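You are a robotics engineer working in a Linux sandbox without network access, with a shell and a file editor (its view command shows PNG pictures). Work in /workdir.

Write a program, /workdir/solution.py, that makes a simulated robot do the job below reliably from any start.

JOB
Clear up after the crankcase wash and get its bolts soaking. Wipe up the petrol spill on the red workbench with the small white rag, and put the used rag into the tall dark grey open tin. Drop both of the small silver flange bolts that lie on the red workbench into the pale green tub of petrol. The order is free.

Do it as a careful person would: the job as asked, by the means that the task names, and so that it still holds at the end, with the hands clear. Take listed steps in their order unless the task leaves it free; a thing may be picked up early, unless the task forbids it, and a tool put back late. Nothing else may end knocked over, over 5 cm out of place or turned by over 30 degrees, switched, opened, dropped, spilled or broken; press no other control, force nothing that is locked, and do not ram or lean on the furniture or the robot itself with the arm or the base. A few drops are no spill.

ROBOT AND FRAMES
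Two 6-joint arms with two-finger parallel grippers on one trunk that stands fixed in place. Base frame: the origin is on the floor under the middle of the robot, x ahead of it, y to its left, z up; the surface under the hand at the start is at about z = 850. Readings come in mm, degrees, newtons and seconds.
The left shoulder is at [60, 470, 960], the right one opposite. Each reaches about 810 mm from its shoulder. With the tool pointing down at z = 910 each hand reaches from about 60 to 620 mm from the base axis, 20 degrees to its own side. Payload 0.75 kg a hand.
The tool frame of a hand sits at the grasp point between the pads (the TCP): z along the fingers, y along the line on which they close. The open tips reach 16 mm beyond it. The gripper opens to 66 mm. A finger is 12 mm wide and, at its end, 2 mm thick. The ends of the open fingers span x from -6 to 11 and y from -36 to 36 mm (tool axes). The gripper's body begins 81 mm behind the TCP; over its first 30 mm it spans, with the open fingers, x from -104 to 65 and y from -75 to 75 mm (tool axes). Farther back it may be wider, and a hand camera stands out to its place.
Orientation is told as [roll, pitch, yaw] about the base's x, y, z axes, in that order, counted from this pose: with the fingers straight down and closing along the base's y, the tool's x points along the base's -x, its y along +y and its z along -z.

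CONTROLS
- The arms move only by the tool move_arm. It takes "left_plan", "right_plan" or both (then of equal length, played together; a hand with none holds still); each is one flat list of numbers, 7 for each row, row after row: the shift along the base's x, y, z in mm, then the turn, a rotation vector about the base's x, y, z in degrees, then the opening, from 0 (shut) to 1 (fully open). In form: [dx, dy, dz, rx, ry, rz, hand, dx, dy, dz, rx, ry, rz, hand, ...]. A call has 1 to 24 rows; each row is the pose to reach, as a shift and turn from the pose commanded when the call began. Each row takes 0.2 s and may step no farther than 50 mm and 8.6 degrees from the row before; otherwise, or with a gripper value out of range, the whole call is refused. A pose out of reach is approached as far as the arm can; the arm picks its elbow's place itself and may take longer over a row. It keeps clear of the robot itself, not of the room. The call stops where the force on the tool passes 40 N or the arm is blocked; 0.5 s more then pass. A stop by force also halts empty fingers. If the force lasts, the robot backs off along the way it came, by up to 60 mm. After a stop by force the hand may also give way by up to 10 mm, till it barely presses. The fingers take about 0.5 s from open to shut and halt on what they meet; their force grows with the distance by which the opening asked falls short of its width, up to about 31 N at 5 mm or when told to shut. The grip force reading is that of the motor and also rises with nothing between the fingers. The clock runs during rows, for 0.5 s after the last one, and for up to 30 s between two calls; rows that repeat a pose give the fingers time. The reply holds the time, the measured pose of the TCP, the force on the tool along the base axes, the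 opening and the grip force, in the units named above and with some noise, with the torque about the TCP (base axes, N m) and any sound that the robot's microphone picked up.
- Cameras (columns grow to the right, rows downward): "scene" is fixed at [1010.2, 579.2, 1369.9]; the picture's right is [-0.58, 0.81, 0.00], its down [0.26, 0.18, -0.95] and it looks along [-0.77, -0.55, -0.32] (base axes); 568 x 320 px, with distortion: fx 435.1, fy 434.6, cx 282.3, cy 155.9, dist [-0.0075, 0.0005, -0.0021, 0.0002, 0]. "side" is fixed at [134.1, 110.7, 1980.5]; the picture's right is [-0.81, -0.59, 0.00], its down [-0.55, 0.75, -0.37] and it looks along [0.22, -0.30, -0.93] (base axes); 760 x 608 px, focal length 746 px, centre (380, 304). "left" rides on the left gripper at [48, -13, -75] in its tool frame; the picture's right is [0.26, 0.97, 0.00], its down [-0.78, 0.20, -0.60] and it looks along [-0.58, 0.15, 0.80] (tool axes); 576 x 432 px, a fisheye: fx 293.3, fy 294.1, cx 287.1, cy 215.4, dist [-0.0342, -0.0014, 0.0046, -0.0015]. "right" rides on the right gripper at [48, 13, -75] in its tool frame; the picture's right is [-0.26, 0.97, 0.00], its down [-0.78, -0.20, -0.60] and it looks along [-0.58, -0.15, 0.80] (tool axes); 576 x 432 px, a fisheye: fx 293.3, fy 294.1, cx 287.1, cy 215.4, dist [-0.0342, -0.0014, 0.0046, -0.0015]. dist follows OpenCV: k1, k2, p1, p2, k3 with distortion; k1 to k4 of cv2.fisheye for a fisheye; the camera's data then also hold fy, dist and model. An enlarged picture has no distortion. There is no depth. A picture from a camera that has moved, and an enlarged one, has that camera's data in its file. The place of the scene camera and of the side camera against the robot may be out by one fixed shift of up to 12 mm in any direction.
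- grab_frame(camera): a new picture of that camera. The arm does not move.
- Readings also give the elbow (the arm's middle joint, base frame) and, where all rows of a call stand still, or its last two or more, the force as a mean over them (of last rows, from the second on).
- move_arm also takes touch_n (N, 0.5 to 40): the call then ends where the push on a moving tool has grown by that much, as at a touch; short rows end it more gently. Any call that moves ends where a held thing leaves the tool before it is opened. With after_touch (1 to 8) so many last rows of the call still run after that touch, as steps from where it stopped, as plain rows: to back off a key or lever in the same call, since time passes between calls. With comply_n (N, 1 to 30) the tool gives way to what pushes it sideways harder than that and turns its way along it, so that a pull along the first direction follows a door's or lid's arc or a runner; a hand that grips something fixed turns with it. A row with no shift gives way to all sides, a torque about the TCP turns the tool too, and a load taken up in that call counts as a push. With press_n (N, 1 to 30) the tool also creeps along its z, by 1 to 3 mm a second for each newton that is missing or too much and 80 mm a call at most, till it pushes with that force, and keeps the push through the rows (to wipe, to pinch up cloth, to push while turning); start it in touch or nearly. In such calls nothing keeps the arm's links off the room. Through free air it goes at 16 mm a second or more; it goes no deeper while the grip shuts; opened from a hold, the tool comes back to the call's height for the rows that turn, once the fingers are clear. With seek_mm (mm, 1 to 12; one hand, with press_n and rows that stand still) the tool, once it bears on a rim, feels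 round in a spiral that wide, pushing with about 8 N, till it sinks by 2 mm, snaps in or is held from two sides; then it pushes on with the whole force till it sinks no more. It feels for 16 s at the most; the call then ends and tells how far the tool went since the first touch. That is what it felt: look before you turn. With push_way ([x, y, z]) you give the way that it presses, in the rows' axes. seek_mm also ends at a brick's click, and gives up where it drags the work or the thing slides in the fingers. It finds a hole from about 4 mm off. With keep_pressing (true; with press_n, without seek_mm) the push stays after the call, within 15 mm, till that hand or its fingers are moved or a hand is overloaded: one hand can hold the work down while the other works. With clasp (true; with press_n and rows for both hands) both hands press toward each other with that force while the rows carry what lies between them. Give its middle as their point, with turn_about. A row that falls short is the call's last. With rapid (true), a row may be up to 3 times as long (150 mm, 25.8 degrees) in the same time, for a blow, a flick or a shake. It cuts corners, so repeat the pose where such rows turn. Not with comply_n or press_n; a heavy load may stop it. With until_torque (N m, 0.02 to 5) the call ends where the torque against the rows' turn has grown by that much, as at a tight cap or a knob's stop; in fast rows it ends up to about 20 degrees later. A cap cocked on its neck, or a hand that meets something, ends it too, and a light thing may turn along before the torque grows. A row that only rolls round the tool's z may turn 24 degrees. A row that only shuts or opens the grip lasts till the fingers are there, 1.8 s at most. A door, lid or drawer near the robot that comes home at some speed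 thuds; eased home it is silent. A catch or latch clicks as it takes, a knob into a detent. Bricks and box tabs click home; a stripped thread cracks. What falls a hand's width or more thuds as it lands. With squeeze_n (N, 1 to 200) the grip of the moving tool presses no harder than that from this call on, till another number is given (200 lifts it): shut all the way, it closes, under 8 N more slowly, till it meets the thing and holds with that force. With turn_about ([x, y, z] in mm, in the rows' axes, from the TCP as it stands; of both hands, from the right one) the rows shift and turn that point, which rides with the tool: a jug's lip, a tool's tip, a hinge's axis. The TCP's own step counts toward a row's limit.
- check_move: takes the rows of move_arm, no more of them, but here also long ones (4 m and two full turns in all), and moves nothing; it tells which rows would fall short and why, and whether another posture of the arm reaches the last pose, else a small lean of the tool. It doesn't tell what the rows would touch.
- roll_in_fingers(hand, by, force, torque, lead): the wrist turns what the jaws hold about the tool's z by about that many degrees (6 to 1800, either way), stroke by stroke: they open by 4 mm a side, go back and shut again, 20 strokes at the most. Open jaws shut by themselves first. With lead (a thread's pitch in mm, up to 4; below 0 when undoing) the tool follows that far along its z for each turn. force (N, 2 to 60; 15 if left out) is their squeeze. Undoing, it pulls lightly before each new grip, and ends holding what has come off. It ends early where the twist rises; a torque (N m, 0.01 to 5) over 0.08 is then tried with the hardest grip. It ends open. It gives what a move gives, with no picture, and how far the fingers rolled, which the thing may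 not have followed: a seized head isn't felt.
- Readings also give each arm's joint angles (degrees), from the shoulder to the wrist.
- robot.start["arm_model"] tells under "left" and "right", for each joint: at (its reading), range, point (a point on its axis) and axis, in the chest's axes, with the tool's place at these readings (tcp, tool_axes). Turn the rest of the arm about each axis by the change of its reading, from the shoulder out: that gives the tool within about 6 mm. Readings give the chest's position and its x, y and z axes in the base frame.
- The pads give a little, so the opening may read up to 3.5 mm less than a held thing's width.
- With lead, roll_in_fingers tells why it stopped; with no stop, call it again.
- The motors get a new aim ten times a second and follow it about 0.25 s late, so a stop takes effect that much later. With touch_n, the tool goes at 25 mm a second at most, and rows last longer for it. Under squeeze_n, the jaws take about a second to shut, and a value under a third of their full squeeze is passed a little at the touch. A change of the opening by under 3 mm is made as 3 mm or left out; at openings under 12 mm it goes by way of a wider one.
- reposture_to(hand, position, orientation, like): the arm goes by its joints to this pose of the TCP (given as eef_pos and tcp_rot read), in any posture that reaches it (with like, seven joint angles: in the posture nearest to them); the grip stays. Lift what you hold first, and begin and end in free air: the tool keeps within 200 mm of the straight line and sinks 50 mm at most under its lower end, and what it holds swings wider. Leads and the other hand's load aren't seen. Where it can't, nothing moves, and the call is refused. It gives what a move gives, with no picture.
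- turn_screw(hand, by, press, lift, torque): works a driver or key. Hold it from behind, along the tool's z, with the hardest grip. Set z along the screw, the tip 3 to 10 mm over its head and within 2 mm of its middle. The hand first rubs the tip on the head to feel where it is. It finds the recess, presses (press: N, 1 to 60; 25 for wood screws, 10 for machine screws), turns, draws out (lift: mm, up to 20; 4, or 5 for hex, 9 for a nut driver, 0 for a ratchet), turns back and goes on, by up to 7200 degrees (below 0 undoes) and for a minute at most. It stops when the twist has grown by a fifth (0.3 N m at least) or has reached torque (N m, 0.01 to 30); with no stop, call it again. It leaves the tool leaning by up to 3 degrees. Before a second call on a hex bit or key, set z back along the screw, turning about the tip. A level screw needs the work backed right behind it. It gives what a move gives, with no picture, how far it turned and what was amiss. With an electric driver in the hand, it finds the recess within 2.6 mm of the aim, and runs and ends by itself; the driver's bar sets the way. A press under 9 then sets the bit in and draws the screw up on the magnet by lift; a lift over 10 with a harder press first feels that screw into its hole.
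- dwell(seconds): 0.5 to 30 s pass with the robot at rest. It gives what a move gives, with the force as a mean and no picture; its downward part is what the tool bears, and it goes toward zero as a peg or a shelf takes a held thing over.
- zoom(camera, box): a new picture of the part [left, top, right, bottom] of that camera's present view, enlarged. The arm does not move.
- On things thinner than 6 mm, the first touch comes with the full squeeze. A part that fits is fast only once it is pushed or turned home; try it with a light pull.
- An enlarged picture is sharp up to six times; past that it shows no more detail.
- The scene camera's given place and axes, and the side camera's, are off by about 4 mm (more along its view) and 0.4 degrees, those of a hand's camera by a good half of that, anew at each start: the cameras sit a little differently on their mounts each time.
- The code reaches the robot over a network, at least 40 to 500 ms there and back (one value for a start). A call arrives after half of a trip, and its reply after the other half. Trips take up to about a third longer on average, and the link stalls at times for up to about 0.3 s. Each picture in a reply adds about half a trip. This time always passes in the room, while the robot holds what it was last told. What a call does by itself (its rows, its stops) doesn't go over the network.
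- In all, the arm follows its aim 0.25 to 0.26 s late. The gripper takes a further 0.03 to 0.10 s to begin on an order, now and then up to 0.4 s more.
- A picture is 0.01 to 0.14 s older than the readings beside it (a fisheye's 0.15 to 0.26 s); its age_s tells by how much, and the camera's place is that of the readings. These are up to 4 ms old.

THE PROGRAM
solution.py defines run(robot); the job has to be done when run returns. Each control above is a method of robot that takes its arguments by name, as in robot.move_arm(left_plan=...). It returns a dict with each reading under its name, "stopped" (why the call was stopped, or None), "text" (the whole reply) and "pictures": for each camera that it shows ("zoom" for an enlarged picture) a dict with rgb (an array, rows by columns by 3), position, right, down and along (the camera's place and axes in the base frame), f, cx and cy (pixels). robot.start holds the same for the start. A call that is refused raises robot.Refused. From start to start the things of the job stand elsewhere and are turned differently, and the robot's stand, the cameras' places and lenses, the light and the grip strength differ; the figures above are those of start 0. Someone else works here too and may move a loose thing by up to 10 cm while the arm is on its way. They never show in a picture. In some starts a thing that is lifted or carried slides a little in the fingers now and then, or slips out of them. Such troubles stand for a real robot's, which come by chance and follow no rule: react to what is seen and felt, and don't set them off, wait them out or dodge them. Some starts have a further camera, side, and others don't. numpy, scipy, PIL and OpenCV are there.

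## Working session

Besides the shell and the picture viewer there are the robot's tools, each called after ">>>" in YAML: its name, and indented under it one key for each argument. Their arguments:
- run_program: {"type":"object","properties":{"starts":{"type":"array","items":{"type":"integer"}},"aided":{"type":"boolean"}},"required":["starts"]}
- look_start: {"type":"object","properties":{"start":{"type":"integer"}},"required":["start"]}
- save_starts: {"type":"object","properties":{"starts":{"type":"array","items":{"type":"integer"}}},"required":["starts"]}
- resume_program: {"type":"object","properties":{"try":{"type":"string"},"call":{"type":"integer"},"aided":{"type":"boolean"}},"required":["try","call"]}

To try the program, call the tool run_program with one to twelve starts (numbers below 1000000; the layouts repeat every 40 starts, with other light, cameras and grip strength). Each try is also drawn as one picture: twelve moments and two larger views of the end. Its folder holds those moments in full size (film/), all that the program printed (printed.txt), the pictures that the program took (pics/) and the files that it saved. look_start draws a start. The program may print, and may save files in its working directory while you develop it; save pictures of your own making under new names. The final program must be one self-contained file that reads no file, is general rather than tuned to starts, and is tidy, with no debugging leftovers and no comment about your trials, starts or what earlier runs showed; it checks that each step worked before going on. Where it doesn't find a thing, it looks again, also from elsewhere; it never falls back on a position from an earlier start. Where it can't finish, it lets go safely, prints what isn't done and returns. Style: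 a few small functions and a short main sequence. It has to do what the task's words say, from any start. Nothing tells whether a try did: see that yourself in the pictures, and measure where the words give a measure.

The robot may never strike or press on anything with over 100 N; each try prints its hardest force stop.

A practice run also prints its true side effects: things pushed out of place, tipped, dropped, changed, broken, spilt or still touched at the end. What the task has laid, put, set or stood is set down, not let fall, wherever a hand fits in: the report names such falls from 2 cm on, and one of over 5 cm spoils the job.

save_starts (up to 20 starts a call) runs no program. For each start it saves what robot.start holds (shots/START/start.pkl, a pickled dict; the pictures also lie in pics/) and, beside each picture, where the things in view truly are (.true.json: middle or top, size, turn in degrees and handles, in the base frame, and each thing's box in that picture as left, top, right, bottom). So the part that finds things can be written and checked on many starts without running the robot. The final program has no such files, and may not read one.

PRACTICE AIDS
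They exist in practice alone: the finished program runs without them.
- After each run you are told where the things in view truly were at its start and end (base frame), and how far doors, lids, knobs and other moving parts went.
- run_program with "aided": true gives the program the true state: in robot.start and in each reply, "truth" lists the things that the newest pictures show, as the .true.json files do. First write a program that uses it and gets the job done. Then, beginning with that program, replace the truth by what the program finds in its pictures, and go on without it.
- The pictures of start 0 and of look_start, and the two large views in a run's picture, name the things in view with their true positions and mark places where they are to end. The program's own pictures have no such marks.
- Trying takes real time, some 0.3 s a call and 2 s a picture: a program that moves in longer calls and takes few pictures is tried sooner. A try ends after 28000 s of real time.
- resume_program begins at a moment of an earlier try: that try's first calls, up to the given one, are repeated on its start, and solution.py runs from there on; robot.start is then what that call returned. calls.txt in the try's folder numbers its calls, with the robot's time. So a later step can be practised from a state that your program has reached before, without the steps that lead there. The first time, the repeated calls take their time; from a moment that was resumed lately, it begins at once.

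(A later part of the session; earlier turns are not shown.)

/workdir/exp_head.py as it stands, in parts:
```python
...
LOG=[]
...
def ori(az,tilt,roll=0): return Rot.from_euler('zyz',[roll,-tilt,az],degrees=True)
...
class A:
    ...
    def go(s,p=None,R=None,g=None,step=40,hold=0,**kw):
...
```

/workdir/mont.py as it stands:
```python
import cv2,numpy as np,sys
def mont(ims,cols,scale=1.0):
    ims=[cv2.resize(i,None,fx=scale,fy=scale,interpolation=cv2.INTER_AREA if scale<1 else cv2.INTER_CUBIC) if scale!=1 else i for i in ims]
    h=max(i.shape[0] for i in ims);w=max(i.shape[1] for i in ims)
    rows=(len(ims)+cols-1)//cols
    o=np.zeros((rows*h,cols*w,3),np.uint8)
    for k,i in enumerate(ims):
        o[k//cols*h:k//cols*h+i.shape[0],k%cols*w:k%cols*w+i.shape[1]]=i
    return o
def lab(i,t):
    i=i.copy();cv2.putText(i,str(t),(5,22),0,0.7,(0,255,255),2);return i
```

View /workdir/v/a.jpg

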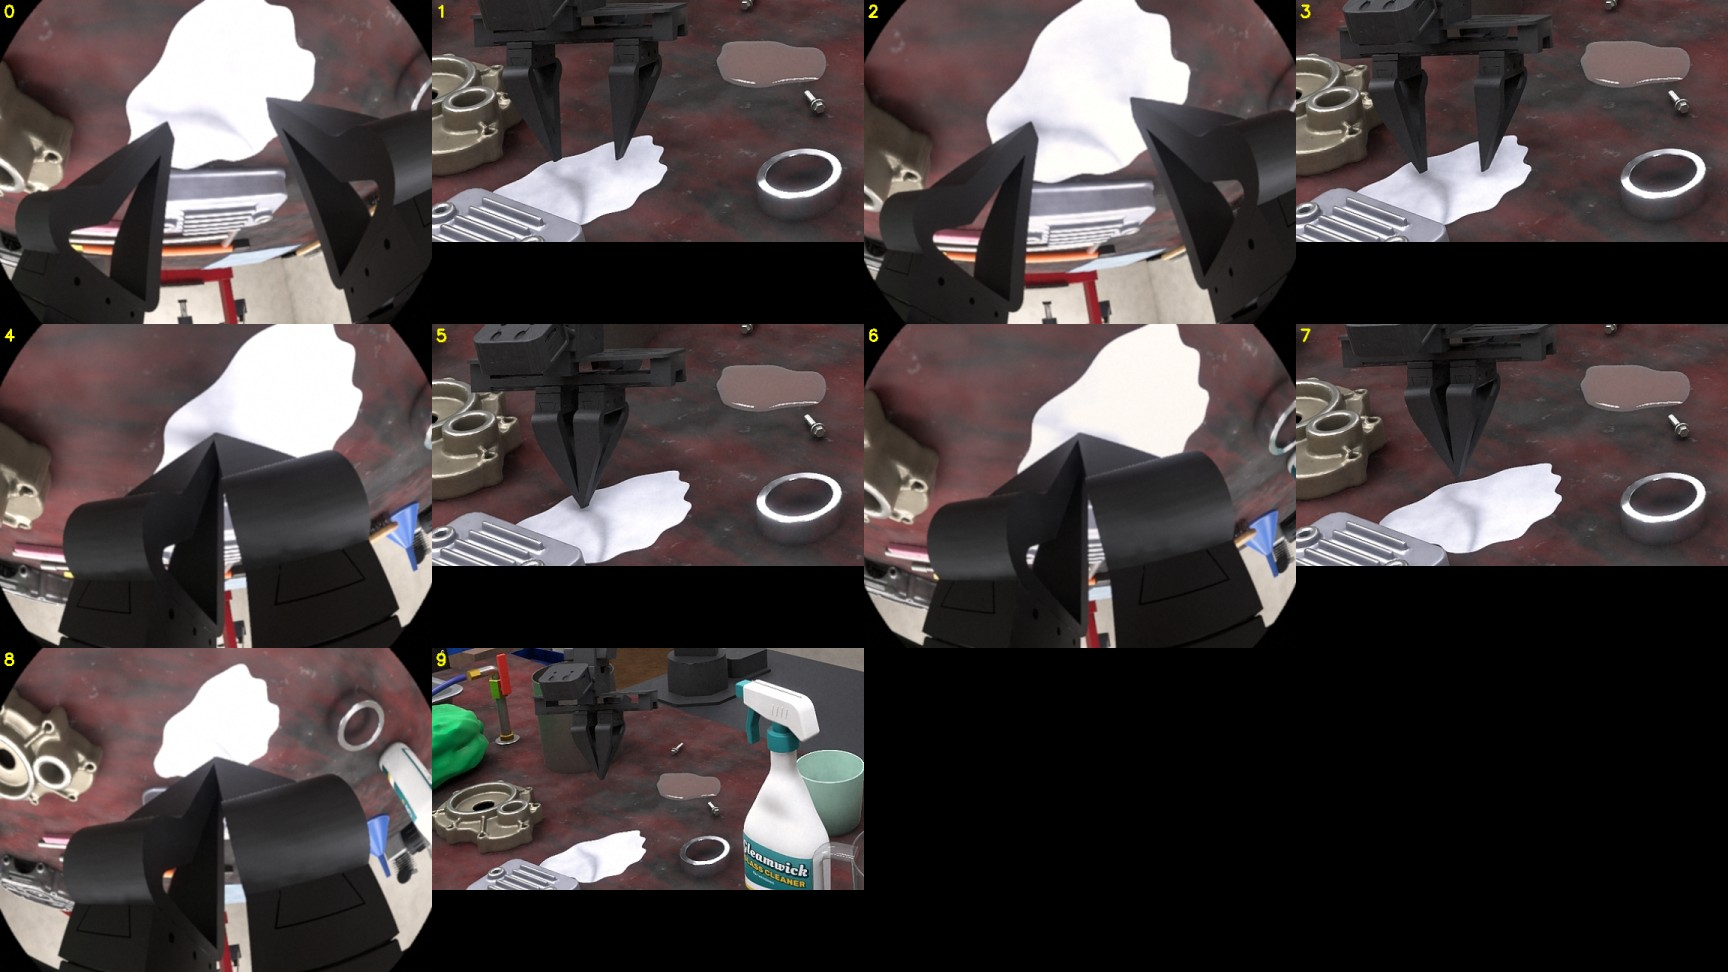

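```bash
cd /workdir; cat exp_head.py > solution.py; cat >> solution.py <<'E'
def run(robot):
    out=[]
    for h,s in (('right',-1),('left',1)):
        a=A(robot,h)
        for x,y,z,az,t in ((230,400,1130,0,-12),(230,140,1130,20,-12),(400,150,1090,20,0),(400,400,1090,0,0)):
            a.go([x,s*y,z],ori(-s*az,t),hold=1)
            o=robot.grab_frame(camera=h)
            out.append(dict(hand=h,pic=o['pictures'][h],read={k:v for k,v in a.o.items() if k.startswith(h)},truth=o.get('truth')))
            if y==140:
                for box in ([0,0,576,432],[100,0,476,200]):
                    try:
                        o=robot.zoom(camera=h,box=box);LOG.append(o);print(o['text'],o['pictures']['zoom']['f'],o['pictures']['zoom']['rgb'].shape)
                    except robot.Refused as e: print(e)
        a.go([300,s*470,1160],ori(0,0))
    pickle.dump(dict(views=out,start=robot.start),open('survey.pkl','wb'))
    pickle.dump(LOG,open('log.pkl','wb'))
E
```

```text
(no output)
```

>>> run_program:
  starts: [0,6,12,16]
  aided: true

```text
start 0: the program ran to its end; ended at 24 s after 22 calls; force stops 0; side effects: none; picture: runs/004_start0/film.png
truly, at the start (base frame, mm): white rag middle [590.0, -119.0, 850.0], its own corners [[651.0, -162.0, 851.0], [627.0, -82.0, 850.0], [548.0, -85.0, 850.0], [530.0, -140.0, 850.0]], 100% lying open; waste petrol tin middle [420.0, -363.0, 925.0], turned 2.0 degrees; short flange bolt middle [417.0, -61.0, 857.0], turned -116.0 degrees; pale green tub middle [338.0, 88.0, 893.0], turned -176.0 degrees; medium flange bolt middle [316.0, -250.0, 856.0], turned -153.0 degrees; lid middle [520.0, 470.0, 1065.0], turned 90.0 degrees; motor oil bottle middle [520.0, 470.0, 961.0], turned 90.0 degrees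; air valve middle [462.0, -501.0, 976.0], turned to 0.0 degrees (shut 0.0, open 90.0); measuring jug middle [530.0, 310.0, 922.0], turned -70.0 degrees; degreaser spray trigger middle [520.0, 124.0, 1075.0], turned to -0.0 degrees (shut 0.0, open 20.0); degreaser spray middle [520.0, 160.0, 985.0], turned 90.0 degrees
truly, at the end (base frame, mm): white rag middle [590.0, -119.0, 850.0], its own corners [[651.0, -162.0, 851.0], [627.0, -82.0, 850.0], [548.0, -85.0, 850.0], [530.0, -140.0, 850.0]], 100% lying open; waste petrol tin middle [420.0, -363.0, 925.0], turned 2.0 degrees; short flange bolt middle [417.0, -61.0, 857.0], turned -116.0 degrees; pale green tub middle [338.0, 88.0, 893.0], turned -176.0 degrees; medium flange bolt middle [316.0, -250.0, 856.0], turned -153.0 degrees; lid middle [520.0, 470.0, 1065.0], turned 90.0 degrees; air valve middle [462.0, -501.0, 976.0], turned to 0.0 degrees (shut 0.0, open 90.0); motor oil bottle middle [520.0, 470.0, 961.0], turned 90.0 degrees; measuring jug middle [530.0, 310.0, 922.0], turned -70.0 degrees; degreaser spray trigger middle [520.0, 124.0, 1075.0], turned to -0.0 degrees (shut 0.0, open 20.0); degreaser spray middle [520.0, 160.0, 985.0], turned 90.0 degrees
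truly, parts that move: air valve turns from 0 (shut) to 90 (open) degrees: 0 at the start, 0 to 0 on the way, 0 at the end; degreaser spray trigger turns from 0 (shut) to 20 (open) degrees: -0 at the start, -0 to -0 on the way, -0 at the end
1.7 cmd [ 230. -400. 1130.] [ 0. 12.  0.] 1.0 {} -> [230.3, -397.6, 1129.3] [-0.1, 12.4, -0.1] F [9.7, 4.7, 8.2] w 66.0 0.1 None
4.4 cmd [ 230. -140. 1130.] [ 0. 12. 20.] 1.0 {} -> [230.3, -142.8, 1129.5] [0.0, 11.6, 19.9] F [-8.1, -14.2, -11.5] w 66.0 0.0 None
0.46 times; it has an f, cx and cy of its own 134.3 (576, 576, 3)
0.94 times; it has an f, cx and cy of its own 276.9 (576, 576, 3)
7.3 cmd [ 400. -150. 1090.] [ 0.  0. 20.] 1.0 {} -> [397.4, -154.2, 1086.1] [0.1, 0.5, 20.1] F [-14.7, -12.8, -9.2] w 66.0 0.1 None
10.0 cmd [ 400. -400. 1090.] [0. 0. 0.] 1.0 {} -> [401.7, -399.2, 1084.4] [0.0, 1.5, 0.0] F [15.8, 4.1, 7.4] w 66.0 0.0 None
11.9 cmd [ 300. -470. 1160.] [0. 0. 0.] 1.0 {} -> [301.7, -470.6, 1157.1] [0.4, 0.7, 0.0] F [7.1, 1.0, 2.6] w 66.0 0.1 None
13.4 cmd [ 230.  400. 1130.] [ 0. 12.  0.] 1.0 {} -> [233.5, 400.1, 1130.4] [0.4, 12.2, -0.1] F [11.2, -2.2, 6.8] w 66.0 0.2 None
16.1 cmd [ 230.  140. 1130.] [ -0.  12. -20.] 1.0 {} -> [229.6, 141.0, 1130.3] [0.5, 11.5, -19.9] F [-9.0, 14.8, -14.6] w 66.0 0.1 None
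0.46 times; it has an f, cx and cy of its own 134.3 (576, 576, 3)
0.94 times; it has an f, cx and cy of its own 276.9 (576, 576, 3)
19.1 cmd [ 400.  150. 1090.] [  0.   0. -20.] 1.0 {} -> [397.5, 150.4, 1087.2] [0.5, 0.4, -20.2] F [-16.3, 14.4, -9.9] w 66.0 0.1 None
21.8 cmd [ 400.  400. 1090.] [0. 0. 0.] 1.0 {} -> [402.6, 396.3, 1080.5] [0.4, 1.2, -0.3] F [16.9, -3.9, 8.1] w 66.0 0.0 None
23.6 cmd [ 300.  470. 1160.] [0. 0. 0.] 1.0 {} -> [306.6, 468.5, 1154.1] [0.2, 0.6, -0.2] F [6.8, -1.2, -1.6] w 66.0 0.1 None

start 6: the program ran to its end; ended at 30 s after 22 calls; force stops 0; side effects: none; picture: runs/004_start6/film.png
truly, at the start (base frame, mm): white rag middle [640.0, 181.0, 850.0], its own corners [[701.0, 137.0, 851.0], [677.0, 218.0, 850.0], [598.0, 215.0, 850.0], [579.0, 159.0, 850.0]], 100% lying open; waste petrol tin middle [412.0, -11.0, 925.0], turned 36.0 degrees; short flange bolt middle [257.0, 271.0, 857.0], turned 20.0 degrees; pale green tub middle [400.0, 390.0, 893.0], turned -105.0 degrees; medium flange bolt middle [305.0, 117.0, 856.0], turned -90.0 degrees; degreaser spray trigger middle [570.0, 423.0, 1075.0], turned to -0.0 degrees (shut 0.0, open 20.0); air valve middle [512.0, -201.0, 976.0], turned to 0.0 degrees (shut 0.0, open 90.0); degreaser spray middle [570.0, 460.0, 985.0], turned 90.0 degrees; chrome collar middle [560.0, 320.0, 860.0], turned 90.0 degrees
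truly, at the end (base frame, mm): white rag middle [640.0, 181.0, 850.0], its own corners [[701.0, 137.0, 851.0], [677.0, 218.0, 850.0], [598.0, 215.0, 850.0], [579.0, 159.0, 850.0]], 100% lying open; waste petrol tin middle [412.0, -11.0, 925.0], turned 36.0 degrees; short flange bolt middle [257.0, 271.0, 857.0], turned 20.0 degrees; pale green tub middle [400.0, 390.0, 893.0], turned -105.0 degrees; medium flange bolt middle [305.0, 117.0, 856.0], turned -90.0 degrees; degreaser spray trigger middle [570.0, 423.0, 1075.0], turned to -0.0 degrees (shut 0.0, open 20.0); degreaser spray middle [570.0, 460.0, 985.0], turned 90.0 degrees; air valve middle [512.0, -201.0, 976.0], turned to 0.0 degrees (shut 0.0, open 90.0); measuring jug middle [580.0, 610.0, 922.0], turned -70.0 degrees; chrome collar middle [560.0, 320.0, 860.0], turned 90.0 degrees
truly, parts that move: degreaser spray trigger turns from 0 (shut) to 20 (open) degrees: -0 at the start, -0 to -0 on the way, -0 at the end; air valve turns from 0 (shut) to 90 (open) degrees: 0 at the start, 0 to 0 on the way, 0 at the end
1.6 cmd [ 230. -400. 1130.] [ 0. 12.  0.] 1.0 {} -> [232.5, -398.6, 1130.1] [-0.5, 12.0, -0.4] F [10.6, 2.8, 5.6] w 65.9 0.0 None
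4.9 cmd [ 230. -140. 1130.] [ 0. 12. 20.] 1.0 {} -> [228.3, -141.8, 1128.5] [-0.5, 11.7, 19.7] F [-8.9, -17.1, -14.3] w 65.9 0.0 None
0.46 times; it has an f, cx and cy of its own 134.3 (576, 576, 3)
0.94 times; it has an f, cx and cy of its own 276.9 (576, 576, 3)
9.1 cmd [ 400. -150. 1090.] [ 0.  0. 20.] 1.0 {} -> [397.1, -150.4, 1086.2] [-0.5, 0.5, 19.9] F [-16.0, -14.5, -10.8] w 65.9 0.1 None
12.2 cmd [ 400. -400. 1090.] [0. 0. 0.] 1.0 {} -> [402.5, -398.8, 1080.4] [-0.5, 1.2, 0.0] F [17.9, 4.2, 8.6] w 65.9 0.0 None
14.6 cmd [ 300. -470. 1160.] [0. 0. 0.] 1.0 {} -> [305.0, -470.0, 1155.7] [-0.2, 0.4, 0.1] F [8.4, 0.7, 2.8] w 65.9 0.1 None
16.7 cmd [ 230.  400. 1130.] [ 0. 12.  0.] 1.0 {} -> [233.1, 400.9, 1130.5] [0.0, 12.0, 0.2] F [9.0, -3.0, 6.2] w 65.9 0.0 None
20.0 cmd [ 230.  140. 1130.] [ -0.  12. -20.] 1.0 {} -> [228.8, 143.0, 1129.6] [-0.1, 11.9, -19.9] F [-7.8, 13.5, -12.5] w 65.9 0.1 None
0.46 times; it has an f, cx and cy of its own 134.3 (576, 576, 3)
0.94 times; it has an f, cx and cy of its own 276.9 (576, 576, 3)
24.1 cmd [ 400.  150. 1090.] [  0.   0. -20.] 1.0 {} -> [395.9, 151.7, 1087.6] [-0.4, 0.6, -20.3] F [-15.0, 13.9, -9.9] w 65.9 0.1 None
27.3 cmd [ 400.  400. 1090.] [0. 0. 0.] 1.0 {} -> [403.0, 401.9, 1084.2] [-0.2, 1.1, 0.1] F [15.3, -3.4, 6.6] w 65.9 0.0 None
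29.7 cmd [ 300.  470. 1160.] [0. 0. 0.] 1.0 {} -> [304.5, 471.6, 1156.5] [-0.5, 0.8, 0.1] F [2.6, -0.1, -2.0] w 65.9 0.0 None

start 12: the program ran to its end; ended at 22 s after 22 calls; force stops 0; side effects: none; picture: runs/004_start12/film.png
truly, at the start (base frame, mm): white rag middle [640.0, 181.0, 850.0], its own corners [[701.0, 137.0, 851.0], [677.0, 218.0, 850.0], [598.0, 215.0, 850.0], [579.0, 159.0, 850.0]], 100% lying open; waste petrol tin middle [338.0, -17.0, 925.0], turned -148.0 degrees; short flange bolt middle [362.0, 215.0, 857.0], turned 90.0 degrees; pale green tub middle [352.0, 427.0, 893.0], turned -172.0 degrees; medium flange bolt middle [333.0, 121.0, 856.0], turned 156.0 degrees; degreaser spray trigger middle [570.0, 423.0, 1075.0], turned to -0.0 degrees (shut 0.0, open 20.0); air valve middle [512.0, -201.0, 976.0], turned to 0.0 degrees (shut 0.0, open 90.0); degreaser spray middle [570.0, 460.0, 985.0], turned 90.0 degrees; chrome collar middle [560.0, 320.0, 860.0], turned 90.0 degrees
truly, at the end (base frame, mm): white rag middle [640.0, 181.0, 850.0], its own corners [[701.0, 137.0, 851.0], [677.0, 218.0, 850.0], [598.0, 215.0, 850.0], [579.0, 159.0, 850.0]], 100% lying open; waste petrol tin middle [338.0, -17.0, 925.0], turned -148.0 degrees; short flange bolt middle [362.0, 215.0, 857.0], turned 90.0 degrees; pale green tub middle [352.0, 427.0, 893.0], turned -172.0 degrees; medium flange bolt middle [333.0, 121.0, 856.0], turned 156.0 degrees; degreaser spray trigger middle [570.0, 423.0, 1075.0], turned to -0.0 degrees (shut 0.0, open 20.0); degreaser spray middle [570.0, 460.0, 985.0], turned 90.0 degrees; air valve middle [512.0, -201.0, 976.0], turned to 0.0 degrees (shut 0.0, open 90.0);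 measuring jug middle [580.0, 610.0, 922.0], turned -70.0 degrees; chrome collar middle [560.0, 320.0, 860.0], turned 90.0 degrees
truly, parts that move: degreaser spray trigger turns from 0 (shut) to 20 (open) degrees: -0 at the start, -0 to -0 on the way, -0 at the end; air valve turns from 0 (shut) to 90 (open) degrees: 0 at the start, 0 to 0 on the way, 0 at the end
1.4 cmd [ 230. -400. 1130.] [ 0. 12.  0.] 1.0 {} -> [234.1, -399.6, 1131.0] [-0.5, 11.8, 0.0] F [10.7, 2.2, 7.0] w 65.9 0.0 None
4.0 cmd [ 230. -140. 1130.] [ 0. 12. 20.] 1.0 {} -> [230.3, -139.8, 1129.1] [-0.6, 11.9, 19.6] F [-9.9, -16.3, -13.4] w 65.9 0.1 None
0.46 times; it has an f, cx and cy of its own 134.3 (576, 576, 3)
0.94 times; it has an f, cx and cy of its own 276.9 (576, 576, 3)
6.6 cmd [ 400. -150. 1090.] [ 0.  0. 20.] 1.0 {} -> [396.8, -151.0, 1085.5] [-0.5, 0.6, 19.8] F [-17.8, -16.0, -12.0] w 65.9 0.0 None
9.2 cmd [ 400. -400. 1090.] [0. 0. 0.] 1.0 {} -> [403.0, -397.7, 1081.3] [-0.4, 1.0, 0.0] F [16.9, 3.8, 7.6] w 65.9 0.0 None
10.9 cmd [ 300. -470. 1160.] [0. 0. 0.] 1.0 {} -> [303.4, -466.9, 1154.8] [0.0, 0.5, 0.1] F [6.5, 0.6, 2.3] w 65.9 0.1 None
12.6 cmd [ 230.  400. 1130.] [ 0. 12.  0.] 1.0 {} -> [234.0, 399.3, 1132.4] [-0.1, 12.0, 0.1] F [11.6, -5.0, 7.1] w 65.9 0.0 None
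15.1 cmd [ 230.  140. 1130.] [ -0.  12. -20.] 1.0 {} -> [228.2, 144.1, 1131.7] [-0.3, 11.6, -19.6] F [-8.6, 16.0, -14.2] w 65.9 0.1 None
0.46 times; it has an f, cx and cy of its own 134.3 (576, 576, 3)
0.94 times; it has an f, cx and cy of its own 276.9 (576, 576, 3)
17.8 cmd [ 400.  150. 1090.] [  0.   0. -20.] 1.0 {} -> [395.3, 150.4, 1088.9] [-0.3, 0.7, -20.0] F [-17.5, 15.4, -11.7] w 65.9 0.0 None
20.4 cmd [ 400.  400. 1090.] [0. 0. 0.] 1.0 {} -> [402.6, 398.2, 1084.5] [0.0, 1.4, -0.1] F [16.9, -3.7, 8.5] w 65.9 0.0 None
22.1 cmd [ 300.  470. 1160.] [0. 0. 0.] 1.0 {} -> [304.8, 471.6, 1160.1] [-0.2, 0.4, -0.1] F [11.3, -0.7, 7.9] w 65.9 0.0 None

start 16: the program ran to its end; ended at 23 s after 22 calls; force stops 0; side effects: none; picture: runs/004_start16/film.png
truly, at the start (base frame, mm): white rag middle [640.0, -169.0, 850.0], its own corners [[701.0, -213.0, 851.0], [677.0, -132.0, 850.0], [598.0, -135.0, 850.0], [579.0, -191.0, 850.0]], 100% lying open; waste petrol tin middle [437.0, -442.0, 925.0], turned 110.0 degrees; short flange bolt middle [342.0, 24.0, 857.0], turned -29.0 degrees; pale green tub middle [450.0, 50.0, 893.0], turned 151.0 degrees; medium flange bolt middle [288.0, -67.0, 856.0], turned -161.0 degrees; lid middle [570.0, 420.0, 1065.0], turned 90.0 degrees; motor oil bottle middle [570.0, 420.0, 961.0], turned 90.0 degrees; degreaser spray trigger middle [570.0, 73.0, 1075.0], turned to -0.0 degrees (shut 0.0, open 20.0); measuring jug middle [580.0, 260.0, 922.0], turned -70.0 degrees
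truly, at the end (base frame, mm): white rag middle [640.0, -169.0, 850.0], its own corners [[701.0, -213.0, 851.0], [677.0, -132.0, 850.0], [598.0, -135.0, 850.0], [579.0, -191.0, 850.0]], 100% lying open; waste petrol tin middle [437.0, -442.0, 925.0], turned 110.0 degrees; short flange bolt middle [342.0, 24.0, 857.0], turned -29.0 degrees; pale green tub middle [450.0, 50.0, 893.0], turned 151.0 degrees; medium flange bolt middle [288.0, -67.0, 856.0], turned -161.0 degrees; lid middle [570.0, 420.0, 1065.0], turned 90.0 degrees; air valve middle [512.0, -551.0, 976.0], turned to 0.0 degrees (shut 0.0, open 90.0); motor oil bottle middle [570.0, 420.0, 961.0], turned 90.0 degrees; measuring jug middle [580.0, 260.0, 922.0], turned -70.0 degrees
truly, parts that move: degreaser spray trigger turns from 0 (shut) to 20 (open) degrees: -0 at the start, -0 to -0 on the way, -0 at the end; air valve turns from 0 (shut) to 90 (open) degrees: 0 at the start, 0 to 0 on the way, 0 at the end
2.1 cmd [ 230. -400. 1130.] [ 0. 12.  0.] 1.0 {} -> [232.1, -401.7, 1134.4] [0.4, 12.0, 0.0] F [9.6, 3.8, 6.7] w 66.0 0.0 None
4.6 cmd [ 230. -140. 1130.] [ 0. 12. 20.] 1.0 {} -> [230.5, -145.2, 1130.9] [0.3, 11.7, 19.8] F [-9.1, -15.7, -12.3] w 66.0 0.0 None
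0.46 times; it has an f, cx and cy of its own 134.3 (576, 576, 3)
0.94 times; it has an f, cx and cy of its own 276.9 (576, 576, 3)
7.4 cmd [ 400. -150. 1090.] [ 0.  0. 20.] 1.0 {} -> [397.9, -151.2, 1089.4] [0.2, 0.4, 20.2] F [-16.0, -15.2, -11.0] w 66.0 0.0 None
10.0 cmd [ 400. -400. 1090.] [0. 0. 0.] 1.0 {} -> [400.9, -400.0, 1086.2] [0.4, 1.1, -0.2] F [15.7, 4.6, 7.5] w 66.0 0.1 None
11.8 cmd [ 300. -470. 1160.] [0. 0. 0.] 1.0 {} -> [302.9, -471.9, 1157.1] [0.8, 0.5, -0.1] F [8.6, 0.7, 4.5] w 66.0 0.0 None
13.3 cmd [ 230.  400. 1130.] [ 0. 12.  0.] 1.0 {} -> [230.6, 400.5, 1129.4] [0.5, 12.2, -0.1] F [10.5, -2.2, 7.4] w 66.0 0.0 None
15.9 cmd [ 230.  140. 1130.] [ -0.  12. -20.] 1.0 {} -> [230.6, 140.9, 1127.3] [0.4, 11.8, -19.7] F [-7.6, 16.1, -12.4] w 66.0 0.0 None
0.46 times; it has an f, cx and cy of its own 134.3 (576, 576, 3)
0.94 times; it has an f, cx and cy of its own 276.9 (576, 576, 3)
18.7 cmd [ 400.  150. 1090.] [  0.   0. -20.] 1.0 {} -> [395.7, 151.0, 1086.3] [0.3, 0.6, -19.8] F [-16.1, 14.0, -10.3] w 66.0 0.0 None
21.3 cmd [ 400.  400. 1090.] [0. 0. 0.] 1.0 {} -> [405.8, 397.8, 1081.1] [0.5, 1.3, 0.1] F [16.4, -3.1, 7.2] w 66.0 0.0 None
23.1 cmd [ 300.  470. 1160.] [0. 0. 0.] 1.0 {} -> [305.2, 469.8, 1156.6] [0.1, 0.6, 0.0] F [11.1, -1.0, 7.9] w 66.0 0.1 None
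```

```bash
cd /workdir; python3 -c "
from mont import *
import pickle
ims=[]
for s in (6,16):
    S=pickle.load(open(f'runs/004_start{s}/survey.pkl','rb'))
    ims+=[v['pic']['rgb'][:,:,::-1] for v in S['views']]
cv2.imwrite('v/a.jpg',mont(ims,4,0.8),[1,92])
for s in (0,6,12,16):
    S=pickle.load(open(f'runs/004_start{s}/survey.pkl','rb'))
    print({k:v for k,v in S['views'][0]['pic'].items() if k in('f','fy','cx','cy','dist')})
"
```

```text
{'f': 293.3, 'cx': 287.1, 'cy': 215.4, 'fy': 294.1, 'dist': array([-0.0342, -0.0014,  0.0046, -0.0015])}
{'f': 293.3, 'cx': 287.1, 'cy': 215.4, 'fy': 294.1, 'dist': array([-0.0342, -0.0014,  0.0046, -0.0015])}
{'f': 293.3, 'cx': 287.1, 'cy': 215.4, 'fy': 294.1, 'dist': array([-0.0342, -0.0014,  0.0046, -0.0015])}
{'f': 293.3, 'cx': 287.1, 'cy': 215.4, 'fy': 294.1, 'dist': array([-0.0342, -0.0014,  0.0046, -0.0015])}
```

View /workdir/v/a.jpg

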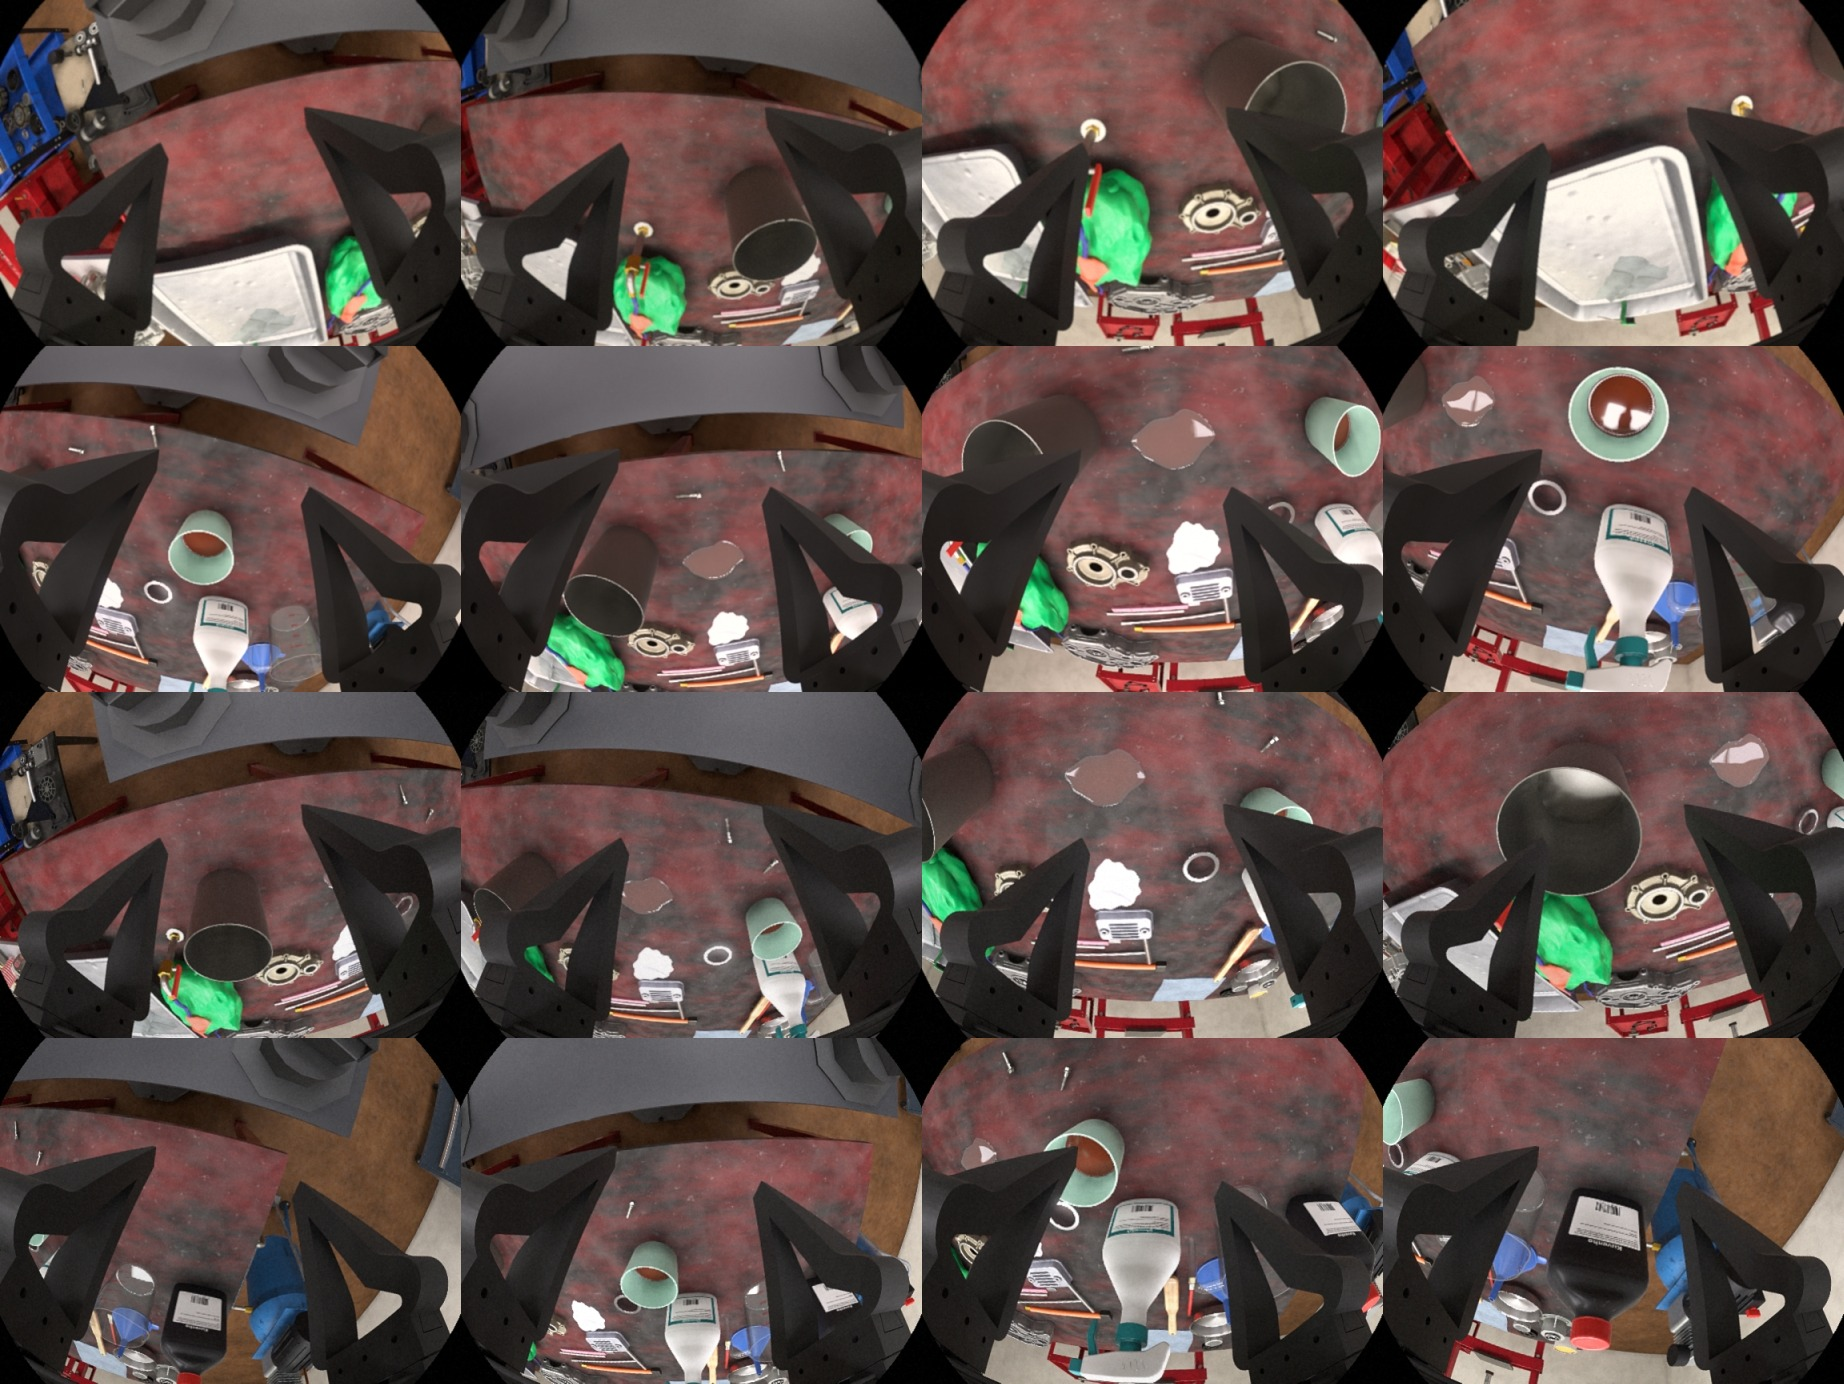

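```bash
cd /workdir; mkdir -p src; cat > src/a_vision.py <<'E'
"""Wipe up the petrol spill, put the rag into the tin and drop both bolts into the tub.

The arms' readings are some degrees off, so every hand-camera picture is matched to a map of the
bench's mottled top. That gives the true pose of the hand, and all moves are aimed with it.
Lengths are in mm, angles in degrees, places in the base frame.
"""
import itertools

import cv2
import numpy as np
from scipy import ndimage
from scipy.optimize import least_squares
from scipy.spatial.transform import Rotation as Rot

BENCH_Z = 850.0
MAP_LOW, MAP_HIGH = np.array([140.0, -640.0]), np.array([800.0, 660.0])  # mapped part of the bench
TIP = 16.0  # the fingertips reach this far beyond the TCP
FULL_OPENING = 66.0
FINGER_HULLS = [  # one finger in tool axes, y counted from its pad
    [(7, -1, 17), (-7, -1, 17), (7, 4, 17), (-7, 4, 17), (17, -1, -45), (17, 26, -40), (-36, -1, -70), (-36, 30, -70)],
    [(19, 8, -32), (19, 30, -36), (12, 40, -50), (22, 8, -50), (10, 44, -75), (-36, -1, -70), (-36, 44, -75)]]


# ---------------------------------------------------------------- pictures and the map

def blur(image, sigma):
    return cv2.GaussianBlur(np.asarray(image, np.float32), (0, 0), sigma)


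def disc(radius):
    size = 2 * int(round(radius)) + 1
    return cv2.getStructuringElement(cv2.MORPH_ELLIPSE, (size, size))


def grow(mask, radius):
    """The mask widened by the radius, or narrowed if that is negative."""
    return (cv2.dilate if radius > 0 else cv2.erode)(mask.astype(np.uint8), disc(abs(radius))) > 0


def masked_blur(image, mask, sigma):
    weight = mask[..., None] if image.ndim == 3 else mask
    total = blur(mask, sigma) + 1e-4
    return blur(image * weight, sigma) / (total[..., None] if image.ndim == 3 else total)


def map_grid(step, z=BENCH_Z):
    x, y = np.meshgrid(*(np.arange(a, b, step, dtype=np.float32) for a, b in zip(MAP_LOW, MAP_HIGH)), indexing="ij")
    return np.stack([x, y, np.full_like(x, z)], -1)


class View:
    """A fisheye picture from a hand, with the camera's pose as read and as corrected."""

    def __init__(self, picture, tool_pos, tool_rot, opening):
        self.rgb = picture["rgb"]
        self.focal = np.array([picture["f"], picture["fy"]])
        self.centre = np.array([picture["cx"], picture["cy"]])
        self.dist = [float(k) for k in picture["dist"]]
        self.read_pos = np.array(picture["position"], float)
        self.read_rot = Rot.from_matrix(np.array([picture[k] for k in ("right", "down", "along")]).T)
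        self.correct(np.zeros(6))
        hidden = np.zeros(self.rgb.shape[:2], np.uint8)
        for side, hull in itertools.product((-1, 1), FINGER_HULLS):
            corners = (np.array(hull, float) + [0, opening / 2, 0]) * [1, side, 1]
            edges = np.vstack([np.linspace(a, b, 6) for a, b in itertools.combinations(corners, 2)])
            outline = cv2.convexHull(self.project(tool_pos + tool_rot.apply(edges)).astype(np.int32))
            cv2.fillConvexPoly(hidden, outline, 1)
        rows, cols = np.indices(hidden.shape)
        self.clear = ~grow(hidden, 6) & (np.hypot(cols - self.centre[0], rows - self.centre[1]) < 0.98 * self.focal[0])

    def correct(self, error):
        """Set the pose: the reading shifted by error[:3] and turned by error[3:]."""
        self.error = np.array(error, float)
        self.pos = self.read_pos + error[:3]
        self.axes = (Rot.from_rotvec(error[3:], degrees=True) * self.read_rot).as_matrix()

    def _stretch(self, angle):
        a2, k = angle * angle, self.dist
        return 1 + a2 * (k[0] + a2 * (k[1] + a2 * (k[2] + a2 * k[3])))

    def project(self, points):
        q = (points - self.pos.astype(points.dtype)) @ self.axes.astype(points.dtype)
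        radius = np.hypot(q[..., 0], q[..., 1]) + 1e-6
        angle = np.minimum(np.arctan2(radius, q[..., 2]), 1.5)
        return q[..., :2] * (angle * self._stretch(angle) / radius)[..., None] * self.focal + self.centre

    def rays(self, pixels):
        """Unit rays in the camera's own axes."""
        flat = (np.asarray(pixels, float) - self.centre) / self.focal
        angle = radius = np.linalg.norm(flat, axis=-1, keepdims=True) + 1e-9
        for _ in range(5):
            angle = radius / self._stretch(angle)
        return np.concatenate([flat / radius * np.sin(angle), np.cos(angle)], -1)

    def land(self, rays, z=BENCH_Z):
        """Where the rays meet the height z."""
        way = rays @ self.axes.T
        return self.pos + way * (z - self.pos[2]) / np.minimum(way[..., 2:], -0.02)

    def from_above(self, grid):
        """The picture laid onto a level grid of points, and the mask of the points that it shows."""
        pixels = self.project(grid).astype(np.float32)
        height = self.pos[2] - grid[0, 0, 2]
        steep = np.hypot(grid[..., 0] - self.pos[0], grid[..., 1] - self.pos[1]) < 2.2 * height
        seen = cv2.remap(self.clear.astype(np.uint8), pixels, None, cv2.INTER_NEAREST) > 0
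        return cv2.remap(self.rgb, pixels, None, cv2.INTER_LINEAR).astype(np.float32), seen & steep


def bench_coloured(rgb, seen):
    """Red to grey, and about as bright as the bench."""
    r, g, b = np.moveaxis(rgb + 4, -1, 0)
    hue = seen & (r > 0.88 * g) & (r < 2.9 * g) & (abs(b - g) < 0.2 * g)
    red = hue & (r > 1.25 * g)
    level = np.median(g[red]) if red.any() else 0
    return hue & (g > 0.55 * level) & (g < 1.8 * level)


def texture(view, step):
    """The bench's pattern as the view shows it, free of lighting; zero elsewhere."""
    rgb, seen = view.from_above(map_grid(step))
    bench = grow(bench_coloured(blur(rgb, 1), seen), -2)
    log = np.log(rgb + 8)
    bands = np.stack([log[..., 0] - log[..., 1], log[..., 1]], -1)
    detail = masked_blur(bands, bench, 1.2) - masked_blur(bands, bench, 7)
    return np.tanh(detail / np.float32([0.05, 0.06])) * bench[..., None]


def match(first, second, step, reach):
    """Pairs of bench points at which two textures show the same spot, sought within the reach."""
    half, far = 16, int(reach / step)
    padded = np.pad(second, ((far, far), (far, far), (0, 0)))
    filled = [cv2.blur((t[..., 0] != 0).astype(np.float32), (2 * half, 2 * half)) for t in (first, second)]
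    usable = (filled[0] > 0.7) & (ndimage.maximum_filter(filled[1], far) > 0.7)
    spots = np.argwhere(usable[half:-half:half, half:-half:half]) * half + half
    pairs = []
    for i, j in spots[np.random.default_rng(0).permutation(len(spots))[:220]]:
        patch = first[i - half:i + half + 1, j - half:j + half + 1]
        score = cv2.matchTemplate(padded[i - half:i + half + 2 * far + 1, j - half:j + half + 2 * far + 1], patch,
                                  cv2.TM_SQDIFF)
        score = 1 - score / (2 * np.sum(patch ** 2))
        _, best, _, (v, u) = cv2.minMaxLoc(score)
        if best > 0.6 and 0 < u < 2 * far and 0 < v < 2 * far:
            fine = [(a - c) / (2 * (a + c - 2 * best) - 1e-9)
                    for a, _, c in (score[u - 1:u + 2, v], score[u, v - 1:v + 2])]
            pairs.append([(i, j), (i + u - far + fine[0], j + v - far + fine[1])])
    if len(pairs) < 12:
        return None
    pairs = np.array(pairs, float) * step + MAP_LOW
    _, agree = cv2.findHomography(pairs[:, 0], pairs[:, 1], cv2.RANSAC, 1.2 * step)
    pairs = pairs[agree.ravel() > 0]
    return np.dstack([pairs, np.full((len(pairs), 2), BENCH_Z)]) if len(pairs) >= 12 else None


def misfit(view, rays, points):
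    """How far the view's rays pass from the points, in pixels."""
    way = (points - view.pos) @ view.axes
    return (np.cross(way / np.linalg.norm(way, axis=1, keepdims=True), rays) * view.focal[0]).ravel()


def solve_poses(views, residuals):
    """Correct the views so that the residuals vanish, staying near the readings."""
    def cost(errors):
        for view, error in zip(views, errors.reshape(-1, 6)):
            view.correct(error)
        found = residuals()
        return np.concatenate([found / (1 + found ** 2) ** 0.25, (errors.reshape(-1, 6) / [8, 8, 4, 4, 4, 4]).ravel()])
    cost(least_squares(cost, np.concatenate([v.error for v in views]), max_nfev=15).x)


def build_map(views):
    """Fit the views to one another. Gives those that fit and their joint textures, by step."""
    for step, reach in ((2.5, 110), (2.5, 30), (1.5, 8)):
        textures, links = [texture(v, step) for v in views], []
        for (a, ta), (b, tb) in itertools.combinations(zip(views, textures), 2):
            pairs = match(ta, tb, step, reach)
            if pairs is not None:
                links.append((a, a.rays(a.project(pairs[:60, 0])), b, b.rays(b.project(pairs[:60, 1]))))
        if not links:
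            return [], {}
        solve_poses(views, lambda: np.concatenate([misfit(a, ra, b.land(rb)) for a, ra, b, rb in links]))
    views = [v for v in views if any(v in (a, b) for a, _, b, _ in links)]
    joint = {}
    for step in (2.5, 1.5):
        textures = [texture(v, step) for v in views]
        weights = [(t != 0) * (300 / np.linalg.norm(map_grid(step) - v.pos, axis=-1, keepdims=True)) ** 4
                   for t, v in zip(textures, views)]
        joint[step] = (sum(t * w for t, w in zip(textures, weights)) / (sum(weights) + 1e-9)).astype(np.float32)
    return views, joint


def locate(view, joint):
    """Correct one view against the map; tells whether it fitted."""
    fitted = False
    for step, reach in ((2.5, 70), (1.5, 20), (1.5, 6)):
        pairs = match(texture(view, step), joint[step], step, reach)
        fitted = pairs is not None
        if fitted:
            rays = view.rays(view.project(pairs[:, 0]))
            solve_poses([view], lambda: misfit(view, rays, pairs[:, 1]))
    return fitted
E
cat > t2.py <<'E'
import sys,pickle,time
sys.path.insert(0,'src')
import a_vision as V
from a_vision import *
from mont import *
def load(f):
    S=pickle.load(open(f,'rb'));vs=[]
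    for v in S['views']:
        h=v['hand'];r=v['read']
        vs.append(View(v['pic'],np.array(r[h+'_eef_pos']),Rot.from_euler('xyz',r[h+'_tcp_rot'],degrees=True)*Rot.from_euler('y',180,degrees=True),r[h+'_width']))
    return S,vs
if __name__=='__main__':
    S,vs=load('runs/004_start6/survey.pkl')
    ims=[np.where(v.clear[...,None],v.rgb,v.rgb//2+np.uint8([0,0,100]))[:,:,::-1] for v in (vs[2],vs[6])]
    L=pickle.load(open('runs/003_start0/log.pkl','rb'))
    for i,pos,r,w in ((0,[584.2,-125.7,880.2],[0.3,-19.9,33],46),(6,[578.7,-125.2,880.8],[0.3,-17.1,33.1],0)):
        v=View(L[i]['pictures']['right'],np.array(pos),Rot.from_euler('xyz',r,degrees=True)*Rot.from_euler('y',180,degrees=True),w)
        ims.append(np.where(v.clear[...,None],v.rgb,v.rgb//2+np.uint8([0,0,100]))[:,:,::-1])
    cv2.imwrite('v/a.jpg',mont(ims,2),[1,92])
    for s in (0,6,12,16):
        S,vs=load(f'runs/004_start{s}/survey.pkl')
        t=time.time();ok,J=build_map(vs);print(s,len(ok),time.time()-t)
        for v in vs:
            e=v.error.copy();v.correct(np.zeros(6));t=time.time();f=locate(v,J)
            print(e.round(1),f,(v.error-e).round(2),round(time.time()-t,2))
        if s==6: cv2.imwrite('v/b.jpg',np.vstack([(J[1.5][...,k]*127+128).astype(np.uint8) for k in (0,1)]))
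E
python3 t2.py
```

```text
0 8 5.907041549682617
[-1.1  3.  -1.8  3.9  0.8  1.8] True [-0.05 -0.   -0.03  0.01 -0.   -0.01] 0.48
[ 2.1 -2.  -0.6  2.5  3.   1.9] True [-0.07 -0.05  0.04  0.   -0.    0.  ] 0.54
[-1.2 -2.5 -1.7  2.7  2.1  2. ] True [ 0.06 -0.1  -0.19  0.03 -0.    0.  ] 0.48
[-2.8  1.  -2.2  3.7  0.5  1.4] True [-0.03 -0.18 -0.14  0.02 -0.01 -0.  ] 0.45
[ 3.  -2.8  2.9 -0.3  2.3  1.2] True [-0.29  0.25 -0.21 -0.04 -0.04  0.01] 0.47
[2.3 3.5 1.8 1.4 1.6 1.1] True [ 0.06  0.34  0.21 -0.03  0.03 -0.02] 0.48
[-2.4  2.9  1.5  0.5  1.9  1.3] True [ 0.09 -0.15 -0.02  0.01  0.01  0.01] 0.47
[ 0.1 -3.1  2.  -1.   2.5  1.6] True [ 0.02  0.02  0.06  0.    0.01 -0.  ] 0.41
6 8 5.244627952575684
[ 1.3 -1.5 -0.8  0.4 -2.  -1.3] True [-0.42  0.42 -0.13 -0.05 -0.06 -0.02] 0.38
[-1.7  1.8  0.7  1.7 -1.2 -1.5] True [-0.07 -0.18  0.24  0.03 -0.    0.  ] 0.46
[-0.6  0.9  0.3  1.4 -1.6 -1.2] True [-0.49 -0.23 -0.13  0.03 -0.09  0.01] 0.45
[ 1.4 -2.5 -0.6  0.4 -1.8 -1. ] True [-0.23 -0.03 -0.13  0.   -0.05 -0.01] 0.37
[-1.4  0.6 -2.1 -4.7 -1.   0.3] True [-0.07 -0.19  0.1   0.02 -0.    0.01] 0.41
[-1.2 -0.2  1.9 -4.5  2.3  0.4] True [ 0.02  0.2   0.29 -0.02  0.02 -0.01] 0.45
[ 1.1  0.2  0.6 -4.8  1.1  0.1] True [ 0.16 -0.26  0.02  0.03  0.03  0.01] 0.47
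[ 0.9  0.7 -1.7 -4.4 -1.5  0.7] True [ 0.02  0.05  0.07 -0.01  0.01 -0.  ] 0.43
12 8 4.343745708465576
[-0.8  1.1  0.4  3.   0.5  2. ] True [-0.27  0.91 -0.19 -0.11 -0.04 -0.06] 0.32
[-2.  -1.1  0.7  2.1  2.3  2. ] True [-0.29 -0.19 -0.07  0.02 -0.03  0.02] 0.45
[-2.9 -0.4 -1.5  2.1  1.6  2.1] True [-0.12 -0.11 -0.09  0.01 -0.02  0.02] 0.44
[-0.3  0.9 -0.7  2.8  0.3  1.8] True [-0.29  0.09 -0.14 -0.02 -0.06 -0.  ] 0.39
[ 0.1 -4.9  2.4  0.6  4.  -1.3] True [-0.23 -0.17 -0.22  0.02 -0.04  0.01] 0.37
[ 8.   2.7 -0.1  3.1  2.5 -1.6] True [-0.3  -0.   -0.1  -0.   -0.05  0.  ] 0.44
[ 2.5  4.  -0.1  2.7  3.2 -1.2] True [-0.32  0.12 -0.1  -0.02 -0.05 -0.02] 0.43
[-4.6 -2.4  0.7  0.4  4.  -1.2] True [ 0.07 -0.29 -0.04  0.05  0.01  0.02] 0.42
16 8 5.137015104293823
[-0.7 -1.  -0.1  2.8 -1.8  3.2] True [ 0.04  0.34  0.18 -0.03  0.01 -0.03] 0.52
[-2.2  0.   0.5  3.1  0.2  3. ] True [ 0.06 -0.25  0.17  0.03  0.02  0.  ] 0.49
[-2.  -1.6 -0.1  2.4 -0.7  3.3] True [-0.14  0.03 -0.04 -0.   -0.02  0.  ] 0.53
[-1.8 -1.2  0.   1.8 -2.1  3. ] True [ 0.07 -0.04 -0.05  0.01  0.01 -0.  ] 0.46
[ 1.3 -0.1 -2.  -3.4 -1.   0.5] True [-0.23 -0.03 -0.05  0.   -0.03 -0.  ] 0.42
[ 2.5  2.   1.9 -3.3  1.5  0.5] True [-0.03 -0.01 -0.15  0.   -0.01  0.01] 0.46
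[ 1.4  1.9 -0.4 -3.4  0.4  0.5] True [-0.06 -0.13 -0.03  0.01 -0.01 -0.  ] 0.5
[ 1.4  0.  -1.1 -3.2 -1.2  0.9] True [-0.01 -0.12 -0.04  0.02 -0.01  0.02] 0.34
```

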